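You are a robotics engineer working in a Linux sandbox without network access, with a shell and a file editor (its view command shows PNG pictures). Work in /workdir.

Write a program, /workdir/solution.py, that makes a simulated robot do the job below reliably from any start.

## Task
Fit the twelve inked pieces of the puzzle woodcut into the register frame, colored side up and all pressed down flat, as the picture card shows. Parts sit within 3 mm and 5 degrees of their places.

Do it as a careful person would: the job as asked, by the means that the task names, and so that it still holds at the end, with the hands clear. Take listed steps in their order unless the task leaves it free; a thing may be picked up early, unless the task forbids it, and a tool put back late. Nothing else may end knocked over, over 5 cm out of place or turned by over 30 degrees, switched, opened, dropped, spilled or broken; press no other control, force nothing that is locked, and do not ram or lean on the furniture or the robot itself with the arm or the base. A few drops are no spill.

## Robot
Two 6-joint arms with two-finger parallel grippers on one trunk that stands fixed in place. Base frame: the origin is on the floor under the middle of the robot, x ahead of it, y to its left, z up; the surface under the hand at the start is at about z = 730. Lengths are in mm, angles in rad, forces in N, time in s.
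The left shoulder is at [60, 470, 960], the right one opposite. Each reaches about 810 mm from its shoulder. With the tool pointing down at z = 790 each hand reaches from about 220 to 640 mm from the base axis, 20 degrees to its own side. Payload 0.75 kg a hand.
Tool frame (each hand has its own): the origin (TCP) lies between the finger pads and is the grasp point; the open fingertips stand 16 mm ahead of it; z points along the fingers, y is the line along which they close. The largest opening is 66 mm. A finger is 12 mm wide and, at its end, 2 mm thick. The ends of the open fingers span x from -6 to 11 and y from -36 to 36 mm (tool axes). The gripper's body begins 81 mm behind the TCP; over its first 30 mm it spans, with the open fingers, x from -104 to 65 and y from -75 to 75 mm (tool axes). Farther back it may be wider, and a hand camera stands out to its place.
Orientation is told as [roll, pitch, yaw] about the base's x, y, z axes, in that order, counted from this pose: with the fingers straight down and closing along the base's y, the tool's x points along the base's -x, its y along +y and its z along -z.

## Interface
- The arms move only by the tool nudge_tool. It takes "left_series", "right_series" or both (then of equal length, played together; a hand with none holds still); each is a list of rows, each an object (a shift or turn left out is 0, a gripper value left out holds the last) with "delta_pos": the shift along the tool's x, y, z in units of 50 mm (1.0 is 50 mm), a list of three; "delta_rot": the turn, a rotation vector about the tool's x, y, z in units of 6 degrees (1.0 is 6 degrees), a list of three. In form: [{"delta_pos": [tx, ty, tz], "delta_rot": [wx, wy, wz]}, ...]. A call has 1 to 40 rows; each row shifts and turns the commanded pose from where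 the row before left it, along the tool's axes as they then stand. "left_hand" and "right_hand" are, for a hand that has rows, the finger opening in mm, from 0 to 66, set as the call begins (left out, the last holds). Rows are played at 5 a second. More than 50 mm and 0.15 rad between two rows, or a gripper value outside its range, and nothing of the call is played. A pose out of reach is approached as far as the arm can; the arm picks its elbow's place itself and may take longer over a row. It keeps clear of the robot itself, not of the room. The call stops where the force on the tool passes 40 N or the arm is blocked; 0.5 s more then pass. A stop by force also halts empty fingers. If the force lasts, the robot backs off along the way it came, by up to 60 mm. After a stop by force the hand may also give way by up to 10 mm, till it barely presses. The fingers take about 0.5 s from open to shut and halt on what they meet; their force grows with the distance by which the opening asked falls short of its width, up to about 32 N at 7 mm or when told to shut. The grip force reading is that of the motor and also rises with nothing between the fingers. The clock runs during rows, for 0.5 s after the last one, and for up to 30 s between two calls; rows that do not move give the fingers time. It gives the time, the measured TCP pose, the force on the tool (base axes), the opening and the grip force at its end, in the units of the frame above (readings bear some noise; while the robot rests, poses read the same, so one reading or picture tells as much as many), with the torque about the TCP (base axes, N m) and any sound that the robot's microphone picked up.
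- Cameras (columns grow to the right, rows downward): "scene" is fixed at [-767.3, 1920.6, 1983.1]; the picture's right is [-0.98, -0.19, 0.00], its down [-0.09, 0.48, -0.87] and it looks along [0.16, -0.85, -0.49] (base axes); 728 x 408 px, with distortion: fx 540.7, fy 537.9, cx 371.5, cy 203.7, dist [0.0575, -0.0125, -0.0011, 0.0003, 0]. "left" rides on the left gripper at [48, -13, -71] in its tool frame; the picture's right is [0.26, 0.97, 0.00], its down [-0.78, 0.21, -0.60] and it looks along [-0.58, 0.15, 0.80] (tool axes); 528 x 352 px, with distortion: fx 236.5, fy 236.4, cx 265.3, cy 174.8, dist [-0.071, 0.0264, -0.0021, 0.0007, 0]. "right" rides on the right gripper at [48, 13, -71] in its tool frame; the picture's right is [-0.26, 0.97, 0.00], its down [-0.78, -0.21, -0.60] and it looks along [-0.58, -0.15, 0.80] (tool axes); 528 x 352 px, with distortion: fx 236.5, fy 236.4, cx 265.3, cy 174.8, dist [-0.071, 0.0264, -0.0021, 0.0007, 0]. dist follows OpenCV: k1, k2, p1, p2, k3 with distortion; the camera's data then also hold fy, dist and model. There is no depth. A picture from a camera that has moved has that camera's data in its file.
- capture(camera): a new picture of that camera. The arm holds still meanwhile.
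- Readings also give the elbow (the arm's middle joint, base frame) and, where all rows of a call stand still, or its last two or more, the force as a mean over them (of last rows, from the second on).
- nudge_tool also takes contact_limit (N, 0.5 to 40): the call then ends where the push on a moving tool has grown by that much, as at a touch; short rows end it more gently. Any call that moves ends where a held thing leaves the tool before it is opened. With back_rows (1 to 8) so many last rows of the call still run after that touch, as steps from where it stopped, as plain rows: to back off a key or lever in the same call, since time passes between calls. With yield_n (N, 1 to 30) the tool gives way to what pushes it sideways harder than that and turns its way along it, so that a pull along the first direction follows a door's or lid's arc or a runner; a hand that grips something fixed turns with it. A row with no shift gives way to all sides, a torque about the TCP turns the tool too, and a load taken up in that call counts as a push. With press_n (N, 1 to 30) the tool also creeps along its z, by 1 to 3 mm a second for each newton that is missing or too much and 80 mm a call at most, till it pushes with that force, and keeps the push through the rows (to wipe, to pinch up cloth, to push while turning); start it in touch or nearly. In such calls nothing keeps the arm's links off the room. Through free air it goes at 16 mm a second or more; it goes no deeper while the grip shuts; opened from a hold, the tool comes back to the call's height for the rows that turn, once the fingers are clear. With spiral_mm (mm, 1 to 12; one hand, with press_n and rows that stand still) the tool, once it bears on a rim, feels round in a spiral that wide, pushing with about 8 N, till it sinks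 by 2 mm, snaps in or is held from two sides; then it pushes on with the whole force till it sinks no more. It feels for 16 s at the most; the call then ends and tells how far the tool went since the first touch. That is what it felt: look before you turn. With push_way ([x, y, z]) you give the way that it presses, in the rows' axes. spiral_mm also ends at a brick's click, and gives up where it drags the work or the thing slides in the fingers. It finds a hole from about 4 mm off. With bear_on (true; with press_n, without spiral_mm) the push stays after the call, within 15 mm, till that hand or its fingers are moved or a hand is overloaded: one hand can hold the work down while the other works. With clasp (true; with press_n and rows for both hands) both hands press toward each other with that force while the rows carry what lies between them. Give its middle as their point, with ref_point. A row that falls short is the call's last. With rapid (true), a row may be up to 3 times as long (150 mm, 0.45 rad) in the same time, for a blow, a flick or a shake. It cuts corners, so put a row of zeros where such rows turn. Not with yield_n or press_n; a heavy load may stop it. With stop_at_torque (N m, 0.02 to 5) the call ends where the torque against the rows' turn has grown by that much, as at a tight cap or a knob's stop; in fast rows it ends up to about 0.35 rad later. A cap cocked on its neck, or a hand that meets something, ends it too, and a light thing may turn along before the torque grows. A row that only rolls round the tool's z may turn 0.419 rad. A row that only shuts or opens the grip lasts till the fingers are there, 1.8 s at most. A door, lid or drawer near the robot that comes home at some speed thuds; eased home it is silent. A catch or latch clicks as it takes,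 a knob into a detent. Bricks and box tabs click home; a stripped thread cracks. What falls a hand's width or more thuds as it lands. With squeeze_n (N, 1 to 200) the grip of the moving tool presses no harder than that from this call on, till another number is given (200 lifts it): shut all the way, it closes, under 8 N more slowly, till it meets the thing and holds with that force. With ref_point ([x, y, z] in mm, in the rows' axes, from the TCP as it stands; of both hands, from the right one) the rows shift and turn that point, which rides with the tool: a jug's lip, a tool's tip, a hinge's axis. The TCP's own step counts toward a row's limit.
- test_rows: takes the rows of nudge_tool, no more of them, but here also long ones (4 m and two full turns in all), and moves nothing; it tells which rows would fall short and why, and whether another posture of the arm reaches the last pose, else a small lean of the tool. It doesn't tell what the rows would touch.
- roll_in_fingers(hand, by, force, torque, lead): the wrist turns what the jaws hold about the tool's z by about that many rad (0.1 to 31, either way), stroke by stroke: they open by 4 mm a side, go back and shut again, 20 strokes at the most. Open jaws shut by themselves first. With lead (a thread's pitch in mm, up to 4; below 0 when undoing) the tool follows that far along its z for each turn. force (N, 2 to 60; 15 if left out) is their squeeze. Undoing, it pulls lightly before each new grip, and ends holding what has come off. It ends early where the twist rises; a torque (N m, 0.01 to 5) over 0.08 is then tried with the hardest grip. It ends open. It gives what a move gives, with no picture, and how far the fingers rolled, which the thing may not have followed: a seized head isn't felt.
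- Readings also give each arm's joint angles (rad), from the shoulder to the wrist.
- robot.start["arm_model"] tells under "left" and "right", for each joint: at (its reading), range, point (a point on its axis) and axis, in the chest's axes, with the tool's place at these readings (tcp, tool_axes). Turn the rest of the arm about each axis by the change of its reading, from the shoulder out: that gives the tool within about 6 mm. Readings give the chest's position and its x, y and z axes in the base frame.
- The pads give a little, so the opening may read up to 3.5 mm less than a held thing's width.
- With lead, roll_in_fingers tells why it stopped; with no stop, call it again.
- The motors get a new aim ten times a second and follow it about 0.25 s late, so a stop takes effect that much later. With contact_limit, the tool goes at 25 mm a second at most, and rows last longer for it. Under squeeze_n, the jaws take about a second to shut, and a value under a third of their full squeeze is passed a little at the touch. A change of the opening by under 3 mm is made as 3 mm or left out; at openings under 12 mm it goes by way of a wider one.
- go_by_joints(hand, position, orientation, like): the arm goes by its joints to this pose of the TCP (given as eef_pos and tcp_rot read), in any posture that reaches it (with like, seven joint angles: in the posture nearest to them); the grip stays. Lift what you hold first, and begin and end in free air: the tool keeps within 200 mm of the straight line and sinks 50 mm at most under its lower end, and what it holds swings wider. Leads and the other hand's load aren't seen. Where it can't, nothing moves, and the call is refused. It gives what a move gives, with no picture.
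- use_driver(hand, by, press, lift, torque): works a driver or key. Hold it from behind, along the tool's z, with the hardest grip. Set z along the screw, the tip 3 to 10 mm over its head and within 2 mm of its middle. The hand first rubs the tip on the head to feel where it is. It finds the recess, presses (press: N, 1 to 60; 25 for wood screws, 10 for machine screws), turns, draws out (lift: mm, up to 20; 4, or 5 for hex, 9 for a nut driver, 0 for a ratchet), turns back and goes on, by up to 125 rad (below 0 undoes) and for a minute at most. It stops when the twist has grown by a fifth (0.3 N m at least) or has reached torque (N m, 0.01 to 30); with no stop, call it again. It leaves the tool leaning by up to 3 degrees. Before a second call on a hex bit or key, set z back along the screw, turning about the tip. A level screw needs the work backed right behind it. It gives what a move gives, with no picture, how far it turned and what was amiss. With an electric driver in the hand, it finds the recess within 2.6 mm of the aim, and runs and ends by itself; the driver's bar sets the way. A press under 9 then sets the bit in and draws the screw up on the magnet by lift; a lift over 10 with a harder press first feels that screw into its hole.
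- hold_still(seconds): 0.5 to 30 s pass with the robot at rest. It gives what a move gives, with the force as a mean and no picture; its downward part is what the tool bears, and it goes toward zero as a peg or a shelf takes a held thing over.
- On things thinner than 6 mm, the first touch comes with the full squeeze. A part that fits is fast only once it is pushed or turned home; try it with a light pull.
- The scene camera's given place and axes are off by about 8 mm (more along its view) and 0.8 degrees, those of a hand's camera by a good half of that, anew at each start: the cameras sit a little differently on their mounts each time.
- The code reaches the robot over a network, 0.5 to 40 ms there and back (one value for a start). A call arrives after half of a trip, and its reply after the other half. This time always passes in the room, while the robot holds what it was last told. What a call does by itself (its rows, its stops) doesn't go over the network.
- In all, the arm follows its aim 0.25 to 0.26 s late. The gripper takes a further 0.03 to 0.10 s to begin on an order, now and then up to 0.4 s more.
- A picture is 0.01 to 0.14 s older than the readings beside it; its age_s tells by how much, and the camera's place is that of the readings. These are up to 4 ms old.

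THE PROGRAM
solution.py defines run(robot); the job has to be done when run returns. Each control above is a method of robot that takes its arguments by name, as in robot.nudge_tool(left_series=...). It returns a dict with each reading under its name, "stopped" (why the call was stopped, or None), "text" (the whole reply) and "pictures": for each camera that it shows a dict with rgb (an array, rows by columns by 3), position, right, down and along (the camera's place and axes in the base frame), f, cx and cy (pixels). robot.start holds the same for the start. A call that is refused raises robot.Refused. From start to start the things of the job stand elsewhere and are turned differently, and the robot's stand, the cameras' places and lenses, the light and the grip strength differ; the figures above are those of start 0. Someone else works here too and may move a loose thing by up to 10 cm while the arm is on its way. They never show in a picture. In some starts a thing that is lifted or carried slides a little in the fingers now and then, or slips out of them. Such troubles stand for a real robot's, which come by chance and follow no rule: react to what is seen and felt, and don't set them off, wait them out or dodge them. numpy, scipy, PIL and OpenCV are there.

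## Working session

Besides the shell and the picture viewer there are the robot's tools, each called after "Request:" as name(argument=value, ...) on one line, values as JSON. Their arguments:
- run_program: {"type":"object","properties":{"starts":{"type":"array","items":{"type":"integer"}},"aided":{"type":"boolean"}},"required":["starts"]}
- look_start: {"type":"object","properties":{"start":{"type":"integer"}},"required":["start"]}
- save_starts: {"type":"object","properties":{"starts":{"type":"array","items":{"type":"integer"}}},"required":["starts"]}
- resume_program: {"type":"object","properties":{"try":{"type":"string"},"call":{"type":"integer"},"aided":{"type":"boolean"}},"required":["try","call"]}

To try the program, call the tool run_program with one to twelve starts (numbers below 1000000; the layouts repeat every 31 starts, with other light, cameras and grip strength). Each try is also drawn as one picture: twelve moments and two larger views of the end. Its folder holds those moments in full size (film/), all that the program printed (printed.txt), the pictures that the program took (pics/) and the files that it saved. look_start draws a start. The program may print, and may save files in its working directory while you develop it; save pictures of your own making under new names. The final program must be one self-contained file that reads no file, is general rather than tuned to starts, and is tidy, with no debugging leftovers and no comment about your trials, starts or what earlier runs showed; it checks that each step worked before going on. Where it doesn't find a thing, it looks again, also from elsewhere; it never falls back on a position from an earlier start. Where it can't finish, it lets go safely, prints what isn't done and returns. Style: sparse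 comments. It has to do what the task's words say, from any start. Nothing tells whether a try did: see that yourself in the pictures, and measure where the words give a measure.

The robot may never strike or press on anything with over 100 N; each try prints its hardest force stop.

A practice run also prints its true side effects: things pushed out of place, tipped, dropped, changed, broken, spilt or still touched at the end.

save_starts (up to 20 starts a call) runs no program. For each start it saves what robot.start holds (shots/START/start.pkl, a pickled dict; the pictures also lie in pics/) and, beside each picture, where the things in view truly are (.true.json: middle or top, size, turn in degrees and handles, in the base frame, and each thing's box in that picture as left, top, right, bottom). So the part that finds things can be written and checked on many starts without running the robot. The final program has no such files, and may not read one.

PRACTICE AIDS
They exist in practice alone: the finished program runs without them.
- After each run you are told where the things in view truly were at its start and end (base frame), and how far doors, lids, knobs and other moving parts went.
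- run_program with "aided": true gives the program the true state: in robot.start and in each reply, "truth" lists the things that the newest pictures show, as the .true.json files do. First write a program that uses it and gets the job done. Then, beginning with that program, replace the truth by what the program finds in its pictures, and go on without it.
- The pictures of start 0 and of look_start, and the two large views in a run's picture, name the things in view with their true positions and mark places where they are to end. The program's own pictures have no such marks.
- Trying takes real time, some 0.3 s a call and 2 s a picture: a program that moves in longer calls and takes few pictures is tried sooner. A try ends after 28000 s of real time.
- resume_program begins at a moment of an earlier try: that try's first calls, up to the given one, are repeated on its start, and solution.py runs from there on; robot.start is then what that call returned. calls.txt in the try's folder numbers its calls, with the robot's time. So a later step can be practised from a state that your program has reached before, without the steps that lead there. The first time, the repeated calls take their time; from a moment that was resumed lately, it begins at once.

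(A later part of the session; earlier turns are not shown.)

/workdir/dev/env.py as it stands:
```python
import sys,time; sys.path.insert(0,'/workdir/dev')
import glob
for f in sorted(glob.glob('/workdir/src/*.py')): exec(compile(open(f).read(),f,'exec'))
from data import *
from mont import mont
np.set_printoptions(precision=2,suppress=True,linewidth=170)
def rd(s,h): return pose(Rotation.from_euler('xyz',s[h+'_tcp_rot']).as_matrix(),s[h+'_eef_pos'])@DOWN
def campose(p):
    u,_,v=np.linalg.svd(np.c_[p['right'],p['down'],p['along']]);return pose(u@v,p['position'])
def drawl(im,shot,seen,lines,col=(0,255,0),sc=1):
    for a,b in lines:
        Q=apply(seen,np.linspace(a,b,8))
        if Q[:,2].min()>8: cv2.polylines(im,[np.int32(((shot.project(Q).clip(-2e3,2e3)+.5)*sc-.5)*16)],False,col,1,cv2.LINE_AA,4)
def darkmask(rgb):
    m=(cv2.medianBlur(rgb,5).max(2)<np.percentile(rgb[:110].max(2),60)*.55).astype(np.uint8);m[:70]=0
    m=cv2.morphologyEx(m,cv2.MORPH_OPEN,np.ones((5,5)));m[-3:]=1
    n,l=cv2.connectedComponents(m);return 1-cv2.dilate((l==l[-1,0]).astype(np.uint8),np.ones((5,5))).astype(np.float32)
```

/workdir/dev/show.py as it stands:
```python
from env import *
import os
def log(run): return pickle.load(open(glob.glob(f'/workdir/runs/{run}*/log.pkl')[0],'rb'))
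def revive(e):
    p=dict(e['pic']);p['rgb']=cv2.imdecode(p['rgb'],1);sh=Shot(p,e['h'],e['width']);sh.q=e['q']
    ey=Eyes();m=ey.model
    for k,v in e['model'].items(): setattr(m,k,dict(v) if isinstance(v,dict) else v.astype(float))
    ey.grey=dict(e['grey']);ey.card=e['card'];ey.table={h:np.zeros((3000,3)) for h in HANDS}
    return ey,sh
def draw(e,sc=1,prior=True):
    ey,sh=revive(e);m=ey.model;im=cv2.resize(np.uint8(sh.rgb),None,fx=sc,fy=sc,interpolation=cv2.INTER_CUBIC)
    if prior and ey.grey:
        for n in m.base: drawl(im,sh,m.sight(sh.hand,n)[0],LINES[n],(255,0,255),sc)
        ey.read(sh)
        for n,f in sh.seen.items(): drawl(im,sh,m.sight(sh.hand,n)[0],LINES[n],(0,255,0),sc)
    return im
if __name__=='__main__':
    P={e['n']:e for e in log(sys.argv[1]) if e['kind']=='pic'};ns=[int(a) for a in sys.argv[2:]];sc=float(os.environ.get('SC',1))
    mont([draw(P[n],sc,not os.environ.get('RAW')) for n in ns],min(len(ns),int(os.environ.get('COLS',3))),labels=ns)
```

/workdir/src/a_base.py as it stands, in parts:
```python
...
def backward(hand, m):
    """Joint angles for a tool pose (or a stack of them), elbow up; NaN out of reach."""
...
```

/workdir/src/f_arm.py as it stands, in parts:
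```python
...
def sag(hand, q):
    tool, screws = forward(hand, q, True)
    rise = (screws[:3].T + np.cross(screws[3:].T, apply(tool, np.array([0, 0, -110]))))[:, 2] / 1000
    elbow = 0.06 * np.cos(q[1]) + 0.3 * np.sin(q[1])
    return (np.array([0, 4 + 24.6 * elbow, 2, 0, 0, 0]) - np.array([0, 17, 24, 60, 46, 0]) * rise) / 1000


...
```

```bash
cd /workdir/dev; cat > t_x.py <<'E'
from show import *
np.set_printoptions(precision=1,formatter={'float':lambda x:f'{x:5.1f}'})
L=[e for e in log('014') if e['kind']=='play']
for p in range(3):
  for k,nm in((1,'slide'),(2,'creep')):
    S=L[81*p:81*p+81][k::3];W=np.array([e['path'][-1]-e['start'] for e in S])*1e3;E=np.array([e['q']-e['path'][-1] for e in S])*1e3
    Rr=np.array([e['q']-backward('right',e['aim'])-sag('right',e['q']) for e in S])*1e3
    print(nm,'want',W.mean(0),'err',E.mean(0),'sd',E.std(0),'res',Rr.mean(0),'sd',Rr.std(0))
E
python t_x.py
```

```text
slide want [ -0.2  20.4  19.5   0.2 -42.2   1.4] err [ -0.1  -0.1  -0.0  -0.3   0.6   0.4] sd [  1.4   2.3   4.2   1.3   4.8   3.0] res [  0.0 -11.8  -8.6  -1.5   2.6  -1.5] sd [  2.5   2.2   4.2   1.9   4.7   3.6]
creep want [  0.0  21.9   0.0   0.0 -13.4  -0.0] err [ -0.4  -0.1   4.5   1.1  -1.7  -0.7] sd [  1.2   2.2   3.5   1.3   3.1   3.2] res [ -0.6 -11.8  -3.6  -0.4   0.3  -1.9] sd [  1.9   2.1   3.1   1.6   3.2   3.2]
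slide want [  0.2  17.2  19.8  -4.7 -38.1   6.3] err [ -0.1  -1.1   1.5  -0.0   0.2   1.5] sd [  0.9   2.0   4.4   3.4   4.5   3.3] res [ -0.1 -13.5  -6.9   1.0   1.5  -1.6] sd [  2.0   1.9   4.4   2.9   4.4   3.7]
creep want [  0.0  18.6   1.9  -1.3 -15.7   0.9] err [  0.2  -1.2   4.8  -2.1  -1.6   2.2] sd [  0.9   3.0   4.6   2.6   5.5   2.6] res [  0.2 -13.8  -1.7  -1.3  -0.2   0.8] sd [  1.4   2.7   4.0   3.0   5.4   3.1]
slide want [ -0.9  34.6  17.1  -1.2 -48.6   0.1] err [ -0.3   2.8  -0.8   0.8   1.8  -2.3] sd [  1.4   1.8   2.4   2.3   2.4   3.4] res [  0.3 -10.1  -9.1   0.8   2.5  -0.5] sd [  2.4   2.0   2.6   2.7   2.6   3.9]
creep want [ -0.1  25.7   0.0   0.0 -17.0   0.8] err [ -0.3   1.3   3.8   0.2  -1.4  -0.2] sd [  1.2   2.2   2.6   1.6   2.5   2.8] res [ -0.1 -11.1  -5.1   0.8  -0.6   0.4] sd [  2.1   1.7   1.7   2.4   2.3   3.5]
```

```bash
cd /workdir; ls; ls src dev; wc -l src/*; cat src/a_base.py src/b_edges.py
```

```text
dev
pics
runs
shots
solution.py
src
start0
dev:
Cs0.pkl
Cs1.pkl
W0.pkl
ba0.py
boot.pkl
boot.py
build.sh
card.png
card.py
card2.py
cardH.pkl
cardU.pkl
col.py
data.py
env.py
finger.pkl
finger.py
fit0.py
frames.pkl
fric.py
fric_an.py
fric_an2.py
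geo.py
hook.py
hull.py
hull2.py
kfit.py
kin.py
lay1.pkl
lay11.pkl
lay13.pkl
lay15.pkl
lay16.pkl
lay17.pkl
lay18.pkl
lay19.pkl
lay2.pkl
lay3.pkl
lay4.pkl
lay5.pkl
lay6.pkl
lay7.pkl
lay8.pkl
lay9.pkl
mont.py
pred_left.pkl
pred_right.pkl
show.py
survey.py
survey2.py
t_card.py
t_edge.py
t_fing.py
t_fric.py
t_fric2.py
t_fric3.py
t_gr.py
t_jit.py
t_jit2.py
t_jit3.py
t_jit4.py
t_plan.py
t_plan2.py
t_play.py
t_q.py
t_surv.py
t_x.py
x_jit.py

src:
a_base.py
b_edges.py
b_find.py
c_model.py
d_eyes.py
e_plan.py
f_arm.py
g_job.py
  194 src/a_base.py
  147 src/b_edges.py
  160 src/b_find.py
  146 src/c_model.py
  235 src/d_eyes.py
  140 src/e_plan.py
  194 src/f_arm.py
  258 src/g_job.py
 1474 total
"""Fits the twelve pieces of the puzzle woodcut into the register frame.

The hand cameras find the frame and the pieces by their edges, and the same
pictures calibrate the arms. Lengths are in mm, angles in rad.
"""
import cv2
import numpy as np
from scipy.ndimage import minimum_filter1d
from scipy.spatial.transform import Rotation

DEG = np.pi / 180


# ---------------------------------------------------------------- poses

def pose(rotation=np.eye(3), position=(0, 0, 0)):
    m = np.eye(4)
    m[:3, :3], m[:3, 3] = rotation, position
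    return m


def shift(x=0, y=0, z=0):
    return pose(position=(x, y, z))


def turn(axis, angle):
    m = np.eye(4)
    i, j = (axis + 1) % 3, (axis + 2) % 3
    m[i, i] = m[j, j] = np.cos(angle)
    m[j, i] = np.sin(angle)
    m[i, j] = -m[j, i]
    return m


def flat(x, y, yaw, z=0):
    return shift(x, y, z) @ turn(2, yaw)


def inverse(m):
    return pose(m[:3, :3].T, -m[:3, :3].T @ m[:3, 3])


def apply(m, points):
    return points @ m[:3, :3].T + m[:3, 3]


def motion(v):
    return pose(cv2.Rodrigues(np.array(v[3:], float))[0], v[:3])


def twist(m):
    return np.r_[m[:3, 3], Rotation.from_matrix(m[:3, :3]).as_rotvec()]


def adjoint(m):
    a = np.zeros((6, 6))
    a[:3, :3] = a[3:, 3:] = m[:3, :3]
    a[:3, 3:] = np.cross(m[:3, 3], m[:3, :3].T).T
    return a


def yaw_of(m):
    return np.arctan2(m[1, 0], m[0, 0])


def tilt_of(m):
    return np.arccos(np.clip(m[2, 2], -1, 1))


def wrap(angle):
    return (angle + np.pi) % (2 * np.pi) - np.pi


def spread(xy, z, tilt, yaw):
    return np.diag(np.square([xy, xy, z, tilt * DEG, tilt * DEG, yaw * DEG]))


# ---------------------------------------------------------------- outlines

def normals(outline):
    """Outward unit normals of a counter-clockwise outline's edges."""
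    t = np.roll(outline, -1, 0) - outline
    return np.c_[t[:, 1], -t[:, 0]] / np.linalg.norm(t, axis=1)[:, None]


def grown(outline, by):
    n = normals(outline)
    m = np.roll(n, 1, 0)
    return outline + by * (n + m) / (1 + (n * m).sum(1))[:, None]


def distance(outline, points):
    """Signed distance of points from an outline, negative inside."""
    t = np.roll(outline, -1, 0) - outline
    d = points[..., None, :2] - outline
    s = np.clip((d * t).sum(-1) / (t * t).sum(-1), 0, 1)
    gap = np.sqrt(np.square(d - s[..., None] * t).sum(-1).min(-1))
    spans = (d[..., 1] < 0) != (d[..., 1] < t[:, 1])
    left = (t[:, 0] * d[..., 1] - t[:, 1] * d[..., 0]) * t[:, 1] > 0
    return np.where((spans & left).sum(-1) % 2, -gap, gap)


def rim(outline, step):
    return np.concatenate([
        np.linspace(a, b, int(np.linalg.norm(b - a) / step) + 1, endpoint=False)
        for a, b in zip(outline, np.roll(outline, -1, 0))])


def grid(xs, ys):
    return np.stack(np.meshgrid(xs, ys), -1)


def lifted(points, z):
    return np.concatenate([points, np.full(points.shape[:-1] + (1,), float(z))], -1)


def rectangle(a, b):
    return np.array([[-a, -b], [a, -b], [a, b], [-a, b]], float)


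# ---------------------------------------------------------------- the puzzle

TABLE = 730.0
THICK = 18.0
RAIL = 17.8
FLOOR = 9.0
INNER = rectangle(90.4, 67.9)
OUTER = rectangle(110.0, 87.5)

# The block as the picture card shows it: x to the right, y up, 180 x 135.
DRAWING = {
    'grey': [(0, 0), (56, 0), (52, 20), (32, 34), (0, 38)],
    'blue': [(56, 0), (130, 0), (124, 24), (102, 18), (80, 24), (52, 20)],
    'teal': [(130, 0), (180, 0), (180, 50), (138, 50), (124, 24)],
    'green': [(0, 38), (32, 34), (52, 20), (80, 24), (68, 50), (50, 66), (18, 66), (0, 72)],
    'brown': [(80, 24), (102, 18), (124, 24), (138, 50), (68, 50)],
    'yellow': [(126, 50), (180, 50), (180, 80), (170, 93), (153, 99), (136, 93), (126, 80)],
    'white': [(84, 50), (126, 50), (126, 104), (102, 114), (84, 88)],
    'pink': [(50, 66), (68, 50), (84, 50), (84, 88), (68, 104), (46, 110)],
    'red': [(18, 66), (50, 66), (46, 110), (34, 122), (22, 110)],
    'black': [(0, 72), (18, 66), (22, 110), (34, 122), (34, 135), (0, 135)],
    'purple': [(34, 135), (34, 122), (46, 110), (68, 104), (84, 88), (102, 114), (108, 135)],
    'orange': [(108, 135), (102, 114), (126, 104), (126, 80), (136, 93), (153, 99), (170, 93),
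               (180, 80), (180, 135)],
}
OUTLINE, HOME = {}, {}
for _name, _corners in DRAWING.items():
    _cut = grown(np.array(_corners, float), -0.4)
    _middle = (_cut.min(0) + _cut.max(0)) / 2
    OUTLINE[_name], HOME[_name] = _cut - _middle, _middle - (90, 67.5)
PIECES = list(DRAWING)


# ---------------------------------------------------------------- the arms

HANDS = ('left', 'right')
SIDE = {'left': 1, 'right': -1}
SHOULDER = {h: np.array([60.0, 470.0 * SIDE[h], 960.0]) for h in HANDS}
SIGNS = {'left': np.array([-1, 1, 1, -1, 1, -1]), 'right': np.ones(6)}
AXES = (2, 1, 1, 2, 1, 2)
LINKS = ((0, 0, 0), (60, 0, 300), (0, 0, 300), (0, 0, 0), (0, 0, 0), (0, 0, 199.8))
LOWEST = np.array([-3.054, -1.815, 0.035, -3.054, -1.833, -3.054])
HIGHEST = np.array([3.054, 1.222, 3.107, 3.054, 2.199, 3.054])
DOWN = pose(np.diag([-1.0, 1.0, -1.0]))


def forward(hand, q, with_axes=False):
    m = pose(position=SHOULDER[hand])
    screws = []
    for axis, link, angle, sign in zip(AXES, LINKS, q, SIGNS[hand]):
        if with_axes:
            screws.append(sign * np.r_[np.cross(m[:3, 3], m[:3, axis]), m[:3, axis]])
        m = m @ turn(axis, sign * angle) @ shift(*link)
    return (m, np.array(screws).T) if with_axes else m


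def backward(hand, m):
    """Joint angles for a tool pose (or a stack of them), elbow up; NaN out of reach."""
    w = m[..., :3, 3] - m[..., :3, 2] * LINKS[5][2] - SHOULDER[hand]
    upper, fore, crook = np.hypot(60, 300), 300, np.arctan2(60, 300)
    c = ((w * w).sum(-1) - upper ** 2 - fore ** 2) / (2 * upper * fore)
    bend = np.arccos(np.where(np.abs(c) <= 1, c, np.nan))
    q1 = np.arctan2(w[..., 1], w[..., 0])
    q2 = (np.arctan2(np.hypot(w[..., 0], w[..., 1]), w[..., 2]) - crook
          - np.arctan2(fore * np.sin(bend), upper + fore * np.cos(bend)))
    q3 = bend + crook
    c1, s1, c2, s2 = np.cos(q1), np.sin(q1), np.cos(q2 + q3), np.sin(q2 + q3)
    forearm = np.stack([np.stack([c1 * c2, s1 * c2, -s2], -1),
                        np.stack([-s1, c1, 0 * c1], -1),
                        np.stack([c1 * s2, s1 * s2, c2], -1)], -2)
    r = forearm @ m[..., :3, :3]
    wrist = (np.arctan2(r[..., 1, 2], r[..., 0, 2]), np.arccos(np.clip(r[..., 2, 2], -1, 1)),
             np.arctan2(r[..., 2, 1], -r[..., 2, 0]))
    return np.stack((q1, q2, q3) + wrist, -1) * SIGNS[hand]


# ---------------------------------------------------------------- pictures and edges

NEAR = 150  # Within this distance of the camera, things lie in the hand's shadow.


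class Shot:
    """One picture of a hand camera; `free` is 1 where the fingers hide nothing."""

    def __init__(self, picture, hand, opening):
        self.hand, self.opening = hand, opening
        self.rgb = picture['rgb'].astype(np.float32)
        self.focal = np.array([picture['f'], picture['fy']])
        self.centre = np.array([picture['cx'], picture['cy']])
        self.dist = picture['dist']
        self.free = np.ones(self.rgb.shape[:2], np.float32)

    def project(self, points):
        xy = points[..., :2] / np.maximum(points[..., 2:], 1)
        x, y = xy[..., 0], xy[..., 1]
        k1, k2, p1, p2 = self.dist[:4]
        r = np.minimum(x * x + y * y, 2.5)
        bent = xy * (1 + k1 * r + k2 * r * r)[..., None]
        bent += np.stack([2 * p1 * x * y + p2 * (r + 2 * x * x),
                          p1 * (r + 2 * y * y) + 2 * p2 * x * y], -1).clip(-0.05, 0.05)
        return np.where(points[..., 2:] > 5, bent * self.focal + self.centre, -1000)

    def sample(self, image, pixels):
        count = pixels[..., 0].size
        packed = np.pad(pixels.reshape(-1, 2), ((0, 256 - count % 256), (0, 0)))
        values = cv2.remap(image, packed.reshape(-1, 256, 2).astype(np.float32), None, cv2.INTER_LINEAR)
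        return values.reshape((-1,) + image.shape[2:])[:count].reshape(pixels.shape[:-1] + image.shape[2:])

    def colours(self, seen, points, free):
        """The visible ones of a body's points, and their colours."""
        pixels = self.project(apply(seen, points))
        visible = self.sample(free, pixels) > 0.99
        return points[visible], self.sample(self.rgb, pixels)[visible]


def shaded_ink(points, colours, places):
    """A face's main colour, as light and shadow make it at these places."""
    ink = np.median(colours, 0) + 1
    light = colours @ ink / (ink @ ink)
    stray = np.linalg.norm(colours - light[:, None] * ink, axis=1)
    plain = stray <= max(np.percentile(stray, 60), 12)
    nearest = np.argsort(np.square(places[:, None] - points[plain]).sum(-1), axis=1)[:, :24]
    return np.median(colours[plain][nearest], 1)


def segments(outline, z):
    corners = lifted(outline, z)
    return np.stack([corners, np.roll(corners, -1, 0)], 1)


def face_points(outline, z, step):
    points = grid(np.arange(-120, 120, step), np.arange(-120, 120, step)).reshape(-1, 2)
    return lifted(points[distance(outline, points) < -2.5], z)


LINES = {n: segments(OUTLINE[n], THICK) for n in PIECES}
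LINES['frame'] = np.r_[segments(OUTER, RAIL), segments(INNER[::-1], RAIL)]
FACE = {n: face_points(OUTLINE[n], THICK, 3) for n in PIECES}
FACE['frame'] = lifted(np.r_[rim(grown(INNER, 7), 5), rim(grown(INNER, 13), 5)], RAIL)


class Edges:
    """Where a body's edges lie in a picture, searched `reach` pixels around a guess."""

    def __init__(self, shot, seen, lines, face, reach, free):
        runs = []
        for a, b in lines:
            length = np.linalg.norm(b - a)
            step = max(2.5, 6 * np.linalg.norm(apply(seen, (a + b) / 2)) / shot.focal[0])
            count = max(1, round(length / step))
            share = (0.7 + (np.arange(5 * count) + 0.5) / (5 * count) * (length - 1.4)) / length
            runs.append((a + share[:, None] * (b - a)).reshape(count, 5, 3))
        runs = np.concatenate(runs)
        pixels = shot.project(apply(seen, runs))
        along = pixels[:, -1] - pixels[:, 0]
        length = np.linalg.norm(along, axis=1) + 1e-9
        out = np.c_[-along[:, 1], along[:, 0]] / length[:, None]
        steps = np.arange(-reach - 3, reach + 3.01, 0.5)
        probes = pixels[:, :, None] + steps[:, None] * out[:, None, None]
        profile = np.median(shot.sample(shot.rgb, probes), 1)
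        clear = minimum_filter1d(shot.sample(free, probes).min(1), 9, axis=1)[:, 5:-5] > 0.99
        steps = steps[5:-5]

        near = np.linalg.norm(seen[:3, 3]) < NEAR
        ink = (shaded_ink(*face, runs[:, 2]) if near else np.median(face[1], 0)[None])[:, None]
        scale = 0.1 * ink.max(2) + 24
        inner = np.linalg.norm(profile[:, 1:-9] - ink, axis=2) / scale
        outer = np.linalg.norm(profile[:, 9:-1] - ink, axis=2) / scale
        slope = np.linalg.norm(profile[:, 7:-3] - profile[:, 3:-7], axis=2)
        merit = (np.minimum(slope, 50) * np.exp(-inner ** 2 - 0.5 * (steps / reach) ** 2)
                 * (outer > inner + 0.15) * clear)
        merit = merit[:, 1:-1] * (slope[:, 1:-1] >= np.maximum(slope[:, :-2], slope[:, 2:]))
        i, j = np.arange(len(runs)), merit.argmax(1) + 1
        before, peak, after = slope[i, j - 1], slope[i, j], slope[i, j + 1]
        offset = steps[j] + 0.25 * (before - after) / np.minimum(before - 2 * peak + after, -1e-6)

        visible = clear[:, len(steps) // 2] & (length > 1)
        found = visible & (merit.max(1) > 5)
        self.total, self.visible, self.sides = len(runs), visible.sum(), out[visible]
        self.points, self.out = runs[found, 2], out[found]
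        self.pixels = (pixels[:, 2] + offset[:, None] * out)[found]
        self.weight = np.minimum(1, length[found] / 5) * np.minimum(1, merit.max(1)[found] / 20)

    def misfit(self, shot, seen):
        return ((self.pixels - shot.project(apply(seen, self.points))) * self.out).sum(1)

    def support(self, shot, seen):
        """Share of the visible outline that has an edge right on it; less if one direction has few."""
        hits = np.exp(-0.5 * (self.misfit(shot, seen) / 0.7) ** 2)
        ways = np.array([np.cos(np.arange(8) * np.pi / 8), np.sin(np.arange(8) * np.pi / 8)])
        weakest = ((hits @ (self.out @ ways) ** 4 + 1) / (((self.sides @ ways) ** 4).sum(0) + 1.5)).min()
        return min(hits.sum() / max(self.visible, 1), weakest + 0.25)

    def equations(self, shot, seen, slack=0.5, anchor=None):
        """Robust normal equations for a step in the body's own axes; blur may bias all edges alike."""
        misfit = self.misfit(shot, seen)
        push = np.stack([misfit - self.misfit(shot, seen @ shift(*d)) for d in 0.01 * np.eye(3)], 1) / 0.01
        rows = np.c_[push, np.cross(self.points, push), np.ones(len(push))]
        stray = misfit if anchor is None else self.misfit(shot, anchor)
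        weight = self.weight / (1 + (stray / slack) ** 2) / 0.45 ** 2
        h, g = rows.T @ (rows * weight[:, None]), rows.T @ (weight * misfit)
        bias = h[:6, 6] / (h[6, 6] + 1 / 0.25 ** 2)
        return h[:6, :6] - np.outer(bias, h[6, :6]), g[:6] - bias * g[6]


def fit(shot, name, guess, cov, free, expected=None, reaches=(4, 3, 2, 2)):
    """Lays a body's outline on its edges. Gives its pose in the camera and the edges, or None."""
    seen = guess
    expected = guess if expected is None else expected
    for reach in reaches:
        face = shot.colours(seen, FACE[name], free)
        if len(face[0]) < 8:
            return None
        edges = Edges(shot, seen, LINES[name], face, reach, free)
        if len(edges.points) < 6:
            return None
        for slack in (reach / 2, reach / 4, reach / 4):
            h, g = edges.equations(shot, seen, slack)
            back = twist(inverse(seen) @ expected)
            seen = seen @ motion(back + np.linalg.solve(np.eye(6) + cov @ h, cov @ (g - h @ back)))
    return seen, edges
```

```bash
cd /workdir; cat src/b_find.py src/c_model.py
```

```text
# ---------------------------------------------------------------- fingers

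# One finger in tool axes, with y counted from half the opening.
TIP = np.array([3.8, 0, 15.4])
FINGER_SOLIDS = [
    np.array([(8.9, 0, 15.4), (-1.2, -0.2, 15.4), (18, 23, -33), (-28, 7, -59), (11, 4, -34), (-5, 33, -75)]),
    np.array([(28, 7, -48), (26, 25, -45), (26, 7, -54), (29, 25, -53), (3, 4, -65), (20, 23, -80),
              (17, 10, -33), (22, 21, -39)])]
FINGER_EDGES = np.array([[(14.5, 12.1, -12), (8.9, 0.2, 15.4)], [(8.9, -0.05, 15.4), (-1.25, -0.15, 15.4)],
                         [(-1.25, -0.15, 15.4), (-13.45, 3.1, -20)]])


def finger_lines(opening):
    lines = FINGER_EDGES + (0, opening / 2, 0)
    return np.r_[lines, (lines * (1, -1, 1))[:, ::-1]]


def finger_mask(shot, lens, opening):
    mask = np.zeros(shot.rgb.shape[:2], np.uint8)
    for solid in FINGER_SOLIDS:
        for side in (1, -1):
            p = apply(inverse(lens), (solid + (0, opening / 2, 0)) * (1, side, 1))
            pixels = p[:, :2] / np.maximum(p[:, 2:], 3) * shot.focal * 0.985 + shot.centre
            cv2.fillConvexPoly(mask, cv2.convexHull(np.int32(pixels.round())), 1)
    return mask


def piece_mask(shot, seen, name, foot=0):
    mask = np.zeros(shot.rgb.shape[:2], np.uint8)
    outline = rim(OUTLINE[name], 15)
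    top, bottom = (np.int32(shot.project(apply(seen, lifted(outline, z))).round()) for z in (THICK, foot))
    if min(top.min(), bottom.min()) > -1000:
        cv2.fillPoly(mask, [top], 1)
        for side in np.stack([top, np.roll(top, 1, 0), np.roll(bottom, 1, 0), bottom], 1):
            cv2.fillConvexPoly(mask, side, 1)
    return mask


def beside(mask, margin=2):
    return 1 - cv2.dilate(mask, np.ones((2 * margin + 1,) * 2)).astype(np.float32)


def finger_edges(shot, lens):
    """Edges of the open fingers, from a first guess of the camera's place on the tool."""
    lines, seen = finger_lines(shot.opening), inverse(lens)
    dark = cv2.medianBlur(shot.rgb.max(2), 3) < 0.5 * np.percentile(shot.rgb[:100].max(2), 70)
    signed = np.where(dark, 1, -1).astype(np.float32)
    smooth = cv2.GaussianBlur(signed, (0, 0), 2)
    points = np.concatenate([np.linspace(a, b, 8)[1:-1] for a, b in lines])
    ahead = np.concatenate([np.linspace(a, b, 8)[2:] for a, b in lines])
    for span, step in ((14, 2), (2, 0.5)):
        moves = np.stack(np.meshgrid(*[np.arange(-span, span + 0.1, step)] * 3), -1).reshape(-1, 1, 3)
        pixels = shot.project(apply(seen, points) + moves)
        along = shot.project(apply(seen, ahead) + moves) - pixels
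        out = along[..., ::-1] * (-1, 1) / np.linalg.norm(along, axis=-1, keepdims=True)
        score = (shot.sample(smooth, pixels - 3 * out) - shot.sample(smooth, pixels + 3 * out)).sum(1)
        seen = pose(position=moves[score.argmax(), 0]) @ seen
    ink = np.median(shot.rgb[dark & (finger_mask(shot, inverse(seen), shot.opening) > 0)], 0)
    cov = adjoint(inverse(seen)) @ spread(2, 2, 0.5, 0.5) @ adjoint(inverse(seen)).T
    for reach in (4, 3, 2):
        edges = Edges(shot, seen, lines, (TIP[None], ink[None]), reach, np.ones_like(shot.free))
        for _ in range(3):
            h, g = edges.equations(shot, seen, reach / 3)
            seen = seen @ motion(np.linalg.solve(np.eye(6) + cov @ h, cov @ g))
    return seen, edges


# ---------------------------------------------------------------- finding things by colour

# Hue (degrees), saturation and brightness, with the table's grey as white.
INKS = {
    'blue': ((205, 240), (0.28, 1), (0.6, 2)),
    'teal': ((155, 198), (0.25, 1), (0.6, 2)),
    'green': ((75, 135), (0.2, 1), (0.55, 2)),
    'yellow': ((46, 66), (0.38, 1), (0.95, 2)),
    'pink': ((292, 343), (0.16, 1), (0.9, 2)),
    'purple': ((250, 286), (0.26, 1), (0.6, 2)),
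    'red': ((-10, 16), (0.3, 1), (0.93, 2)),
    'orange': ((22, 41), (0.54, 1), (1.0, 2)),
    'brown': ((0, 24), (0.17, 0.68), (0.42, 0.97)),
    'white': ((0, 360), (0, 0.15), (1.18, 2)),
    'black': ((0, 360), (0, 0.27), (0, 0.66)),
    'grey': ((0, 360), (0, 0.16), (0.68, 1.22)),
    'frame': ((15, 62), (0.13, 0.66), (0.55, 2)),
}


def ink_match(rgb, grey, name):
    """True where colours may be that body's."""
    hsv = cv2.cvtColor(np.float32(rgb / grey).reshape(1, -1, 3), cv2.COLOR_RGB2HSV)[0]
    (h0, h1), (s0, s1), (v0, v1) = INKS[name]
    h, s, v = hsv.T
    return (((h - h0) % 360 <= h1 - h0) & (s >= s0) & (s <= s1) & (v >= v0) & (v <= v1)).reshape(rgb.shape[:-1])


def table_grey(shot, camera):
    points = apply(inverse(camera), lifted(grid(np.arange(260, 640, 12), np.arange(-360, 620, 12)), TABLE))
    pixels = shot.project(points)
    pixels = pixels[(shot.sample(shot.free, pixels) > 0.99) & (np.linalg.norm(points, axis=-1) < 520)]
    colours = shot.sample(shot.rgb, pixels)
    return colours[(np.ptp(colours, axis=1) < 0.22 * colours.max(1)) & (colours.max(1) > 70)]


def evidence(shot, grey, name):
    """+1 where the picture shows that body's ink, -1 where not. Grey is told from the table by its hatching."""
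    match = ink_match(cv2.medianBlur(shot.rgb, 3), grey, name).astype(np.uint8)
    if name == 'grey':
        light = cv2.GaussianBlur(shot.rgb[..., 0] / grey[0], (0, 0), 0.6)
        lines = cv2.morphologyEx(light, cv2.MORPH_TOPHAT, np.ones((5, 5))) * match
        blueness = cv2.blur(np.clip((shot.rgb[..., 2] / grey[2] - light) * match, -0.02, 0.12), (5, 5))
        return np.clip(cv2.blur(np.minimum(lines, 0.12), (5, 5)) * 30 + blueness * 18 - 1.2, -1, 1) * match + match - 1
    if name in ('red', 'brown'):
        match = cv2.morphologyEx(match, cv2.MORPH_CLOSE, np.ones((5, 5)))
    return 2 * match.astype(np.float32) - 1


def stencil(outline, yaw, cell):
    half = int((np.linalg.norm(outline, axis=1).max() + 8) / cell) + 1
    image = np.zeros((2 * half + 1,) * 2, np.uint8)
    corners = apply(turn(2, yaw), lifted(outline, 0))[:, :2] / cell + half
    cv2.fillPoly(image, [np.int32(corners * 16)], 1, shift=4)
    ring = cv2.dilate(image, cv2.getStructuringElement(cv2.MORPH_ELLIPSE, (7, 7))) - image
    return np.float32(image / image.sum() - 0.7 * (ring / ring.sum()))


def candidates(shot, camera, name, signs, z, centre, radius, yaws):
    """Best level poses of a body, with its foot at height z, in a map of its colour."""
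    outline, cell, top = (OUTER, 4.0, RAIL) if name == 'frame' else (OUTLINE[name], 1.5, THICK)
    size = np.linalg.norm(outline, axis=1).max()

    def seen_from_above(middle, reach, step):
        steps = np.arange(-reach, reach + step, step)
        places = grid(steps + middle[0], steps + middle[1])
        points = apply(inverse(camera), lifted(places, z + top))
        near = np.linalg.norm(points, axis=-1) < 2.6 * (camera[2, 3] - z) + 40
        return places, shot.sample(signs, shot.project(points)) * near

    places, plan = seen_from_above(centre, radius + size, 5.0)
    plan = cv2.GaussianBlur(np.maximum(plan, 0), (0, 0), size / 15)
    plan -= 0.7 * cv2.GaussianBlur(plan, (0, 0), size / 5)
    plan[np.linalg.norm(places - centre, axis=-1) > radius + size / 2] = 0
    found = []
    for _ in range(3):
        peak = np.unravel_index(plan.argmax(), plan.shape)
        if plan[peak] < 0.07:
            break
        plan[np.linalg.norm(places - places[peak], axis=-1) < size] = 0
        spots, patch = seen_from_above(places[peak], 1.5 * size + 12, cell)
        for yaw in yaws:
            shape = stencil(outline, yaw, cell)
            _, score, _, (i, j) = cv2.minMaxLoc(cv2.matchTemplate(patch, shape, cv2.TM_CCORR))
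            found.append((score, *spots[j + len(shape) // 2, i + len(shape) // 2], yaw))
    best = []
    for score, x, y, yaw in sorted(found, reverse=True):
        distinct = all(abs(wrap(yaw - yaw_of(m))) > 0.35 or np.hypot(x - m[0, 3], y - m[1, 3]) > size / 2 for m in best)
        if score > max(0.6, max(found)[0] - 0.3) and distinct and len(best) < 4:
            best.append(flat(x, y, yaw, z))
    return best


# ---------------------------------------------------------------- what is known

BODIES = ['frame'] + PIECES
ARM_SPREAD = np.r_[np.array([1, 0.5, 0.5, 2.5, 1.8, 2.8]) * DEG, [3] * 3, [0.3 * DEG] * 3, [4] * 3, [0.4 * DEG] * 3]
WOBBLE = spread(0.35, 0.35, 0.1, 0.1)


class Model:
    """Kalman filter over the arms' errors and the poses of frame and pieces.

    An arm has joint offsets, a shoulder offset, a camera mount error and a small
    wobble that changes with posture. A body's origin is the middle of its foot.
    """

    def __init__(self):
        self.arm = {h: 24 * i for i, h in enumerate(HANDS)}
        self.slot = {n: slice(48 + 6 * i, 54 + 6 * i) for i, n in enumerate(BODIES)}
        self.x = np.zeros(48 + 6 * len(BODIES))
        self.cov = np.zeros((len(self.x),) * 2)
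        for i in self.arm.values():
            self.cov[i:i + 18, i:i + 18] = np.diag(ARM_SPREAD ** 2)
            self.cov[i + 18:i + 24, i + 18:i + 24] = WOBBLE
        self.q, self.mount, self.base, self.holder = {}, {}, {}, {}

    def follow(self, hand, q):
        if hand in self.q:
            moved = np.abs(q - self.q[hand]).max()
            keep = np.exp(-moved / 0.5) * (0.85 if moved > 0 else 1)
            w = slice(self.arm[hand] + 18, self.arm[hand] + 24)
            self.x[w] *= keep
            self.cov[w] *= keep
            self.cov[:, w] *= keep
            self.cov[w, w] += (1 - keep ** 2) * WOBBLE
        self.q[hand] = q

    def _errors(self, hand):
        x = self.x[self.arm[hand]:self.arm[hand] + 24]
        shoulder = pose(position=SHOULDER[hand])
        return x[:6], shoulder @ motion(x[6:12]) @ inverse(shoulder), motion(x[12:18]), motion(x[18:])

    def tool(self, hand, q=None):
        offsets, shoulder, _, wobble = self._errors(hand)
        return shoulder @ forward(hand, (self.q[hand] if q is None else q) + offsets) @ wobble

    def joints_for(self, hand, tool):
        offsets, shoulder, _, wobble = self._errors(hand)
        return backward(hand, inverse(shoulder) @ tool @ inverse(wobble)) - offsets

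    def lens(self, hand):
        return self.mount[hand] @ self._errors(hand)[2]

    def camera(self, hand):
        return self.tool(hand) @ self.lens(hand)

    def where(self, name):
        local = self.base[name] @ motion(self.x[self.slot[name]])
        return self.tool(self.holder[name]) @ local if name in self.holder else local

    def _tool_rate(self, hand):
        """World twist of the tool per unit of each state."""
        i = self.arm[hand]
        rate = np.zeros((6, len(self.x)))
        rate[:, i:i + 6] = forward(hand, self.q[hand] + self.x[i:i + 6], True)[1]
        rate[:, i + 6:i + 12] = adjoint(pose(position=SHOULDER[hand]))
        rate[:, i + 18:i + 24] = adjoint(self.tool(hand))
        return rate

    def sight(self, hand, name):
        """A body's (or the tool's) pose in the camera, and its own-axes rate per state."""
        i, camera = self.arm[hand], self.camera(hand)
        body = self.tool(hand) if name == 'tool' else self.where(name)
        rate = np.zeros((6, len(self.x)))
        rate[:, i + 12:i + 18] = -adjoint(camera)
        if name != 'tool' and self.holder.get(name) != hand:
            rate -= self._tool_rate(hand)
        rate = adjoint(inverse(body)) @ rate
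        if name != 'tool':
            rate[:, self.slot[name]] = np.eye(6)
        return inverse(camera) @ body, rate

    def doubt(self, hand, world):
        """Covariance of the camera's pose, in the axes of a pose in the world."""
        i = self.arm[hand]
        rate = self._tool_rate(hand)
        rate[:, i + 12:i + 18] = adjoint(self.camera(hand))
        rate = adjoint(inverse(world)) @ rate
        return rate @ self.cov @ rate.T

    def reopen(self):
        """Widens the belief again, so that the same pictures can be read from a better guess."""
        for i in self.arm.values():
            self.cov[i:i + 12, i:i + 12] += np.diag(ARM_SPREAD[:12] ** 2) / 25
        for name in self.base:
            self.loosen(name, spread(2, 0, 0, 1))

    def put(self, name, world, cov):
        s = self.slot[name]
        self.holder.pop(name, None)
        self.base[name] = world
        self.x[s] = self.cov[s] = self.cov[:, s] = 0
        self.cov[s, s] = cov

    def forget(self, name):
        self.put(name, None, 0)
        del self.base[name]

    def loosen(self, name, cov):
        self.cov[self.slot[name], self.slot[name]] += cov

    def rest(self, name, z):
        """Takes it as known that the piece lies level, with its foot at that height."""
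        where, rows = self.where(name), self.slot[name].start + np.array([2, 3, 4])
        off = twist(inverse(where) @ flat(*where[:2, 3], yaw_of(where), z))[2:5]
        gain = self.cov[:, rows] @ np.linalg.inv(self.cov[np.ix_(rows, rows)] + spread(0, 0.1, 0.1, 0)[2:5, 2:5])
        self.x += gain @ off
        self.cov -= gain @ self.cov[rows]

    def hand_over(self, name, hand):
        """From now on the piece moves with that hand (None: with the table)."""
        s, world = self.slot[name], self.where(name)
        carrier = hand or self.holder[name]
        change = np.eye(len(self.x))
        change[s] += (-1 if hand else 1) * adjoint(inverse(world)) @ self._tool_rate(carrier)
        self.cov = change @ self.cov @ change.T
        self.x[s] = 0
        self.base[name] = inverse(self.tool(hand)) @ world if hand else world
        if hand:
            self.holder[name] = hand
        else:
            del self.holder[name]

    def learn(self, shot, edges, fitted):
        """Iterated update from the edges of bodies, which were fitted at these poses in the camera."""
        start = self.x.copy()
        for again in (False, True, True):
            weight, pull = np.zeros_like(self.cov), np.zeros_like(self.x)
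            for name in edges:
                seen, rate = self.sight(shot.hand, name)
                h, g = edges[name].equations(shot, seen, anchor=None if again else fitted[name])
                weight += rate.T @ h @ rate
                pull += rate.T @ g
            cov = np.linalg.solve(np.eye(len(start)) + self.cov @ weight, self.cov)
            self.x = start + cov @ (pull + weight @ (self.x - start))
        self.cov = (cov + cov.T) / 2
```

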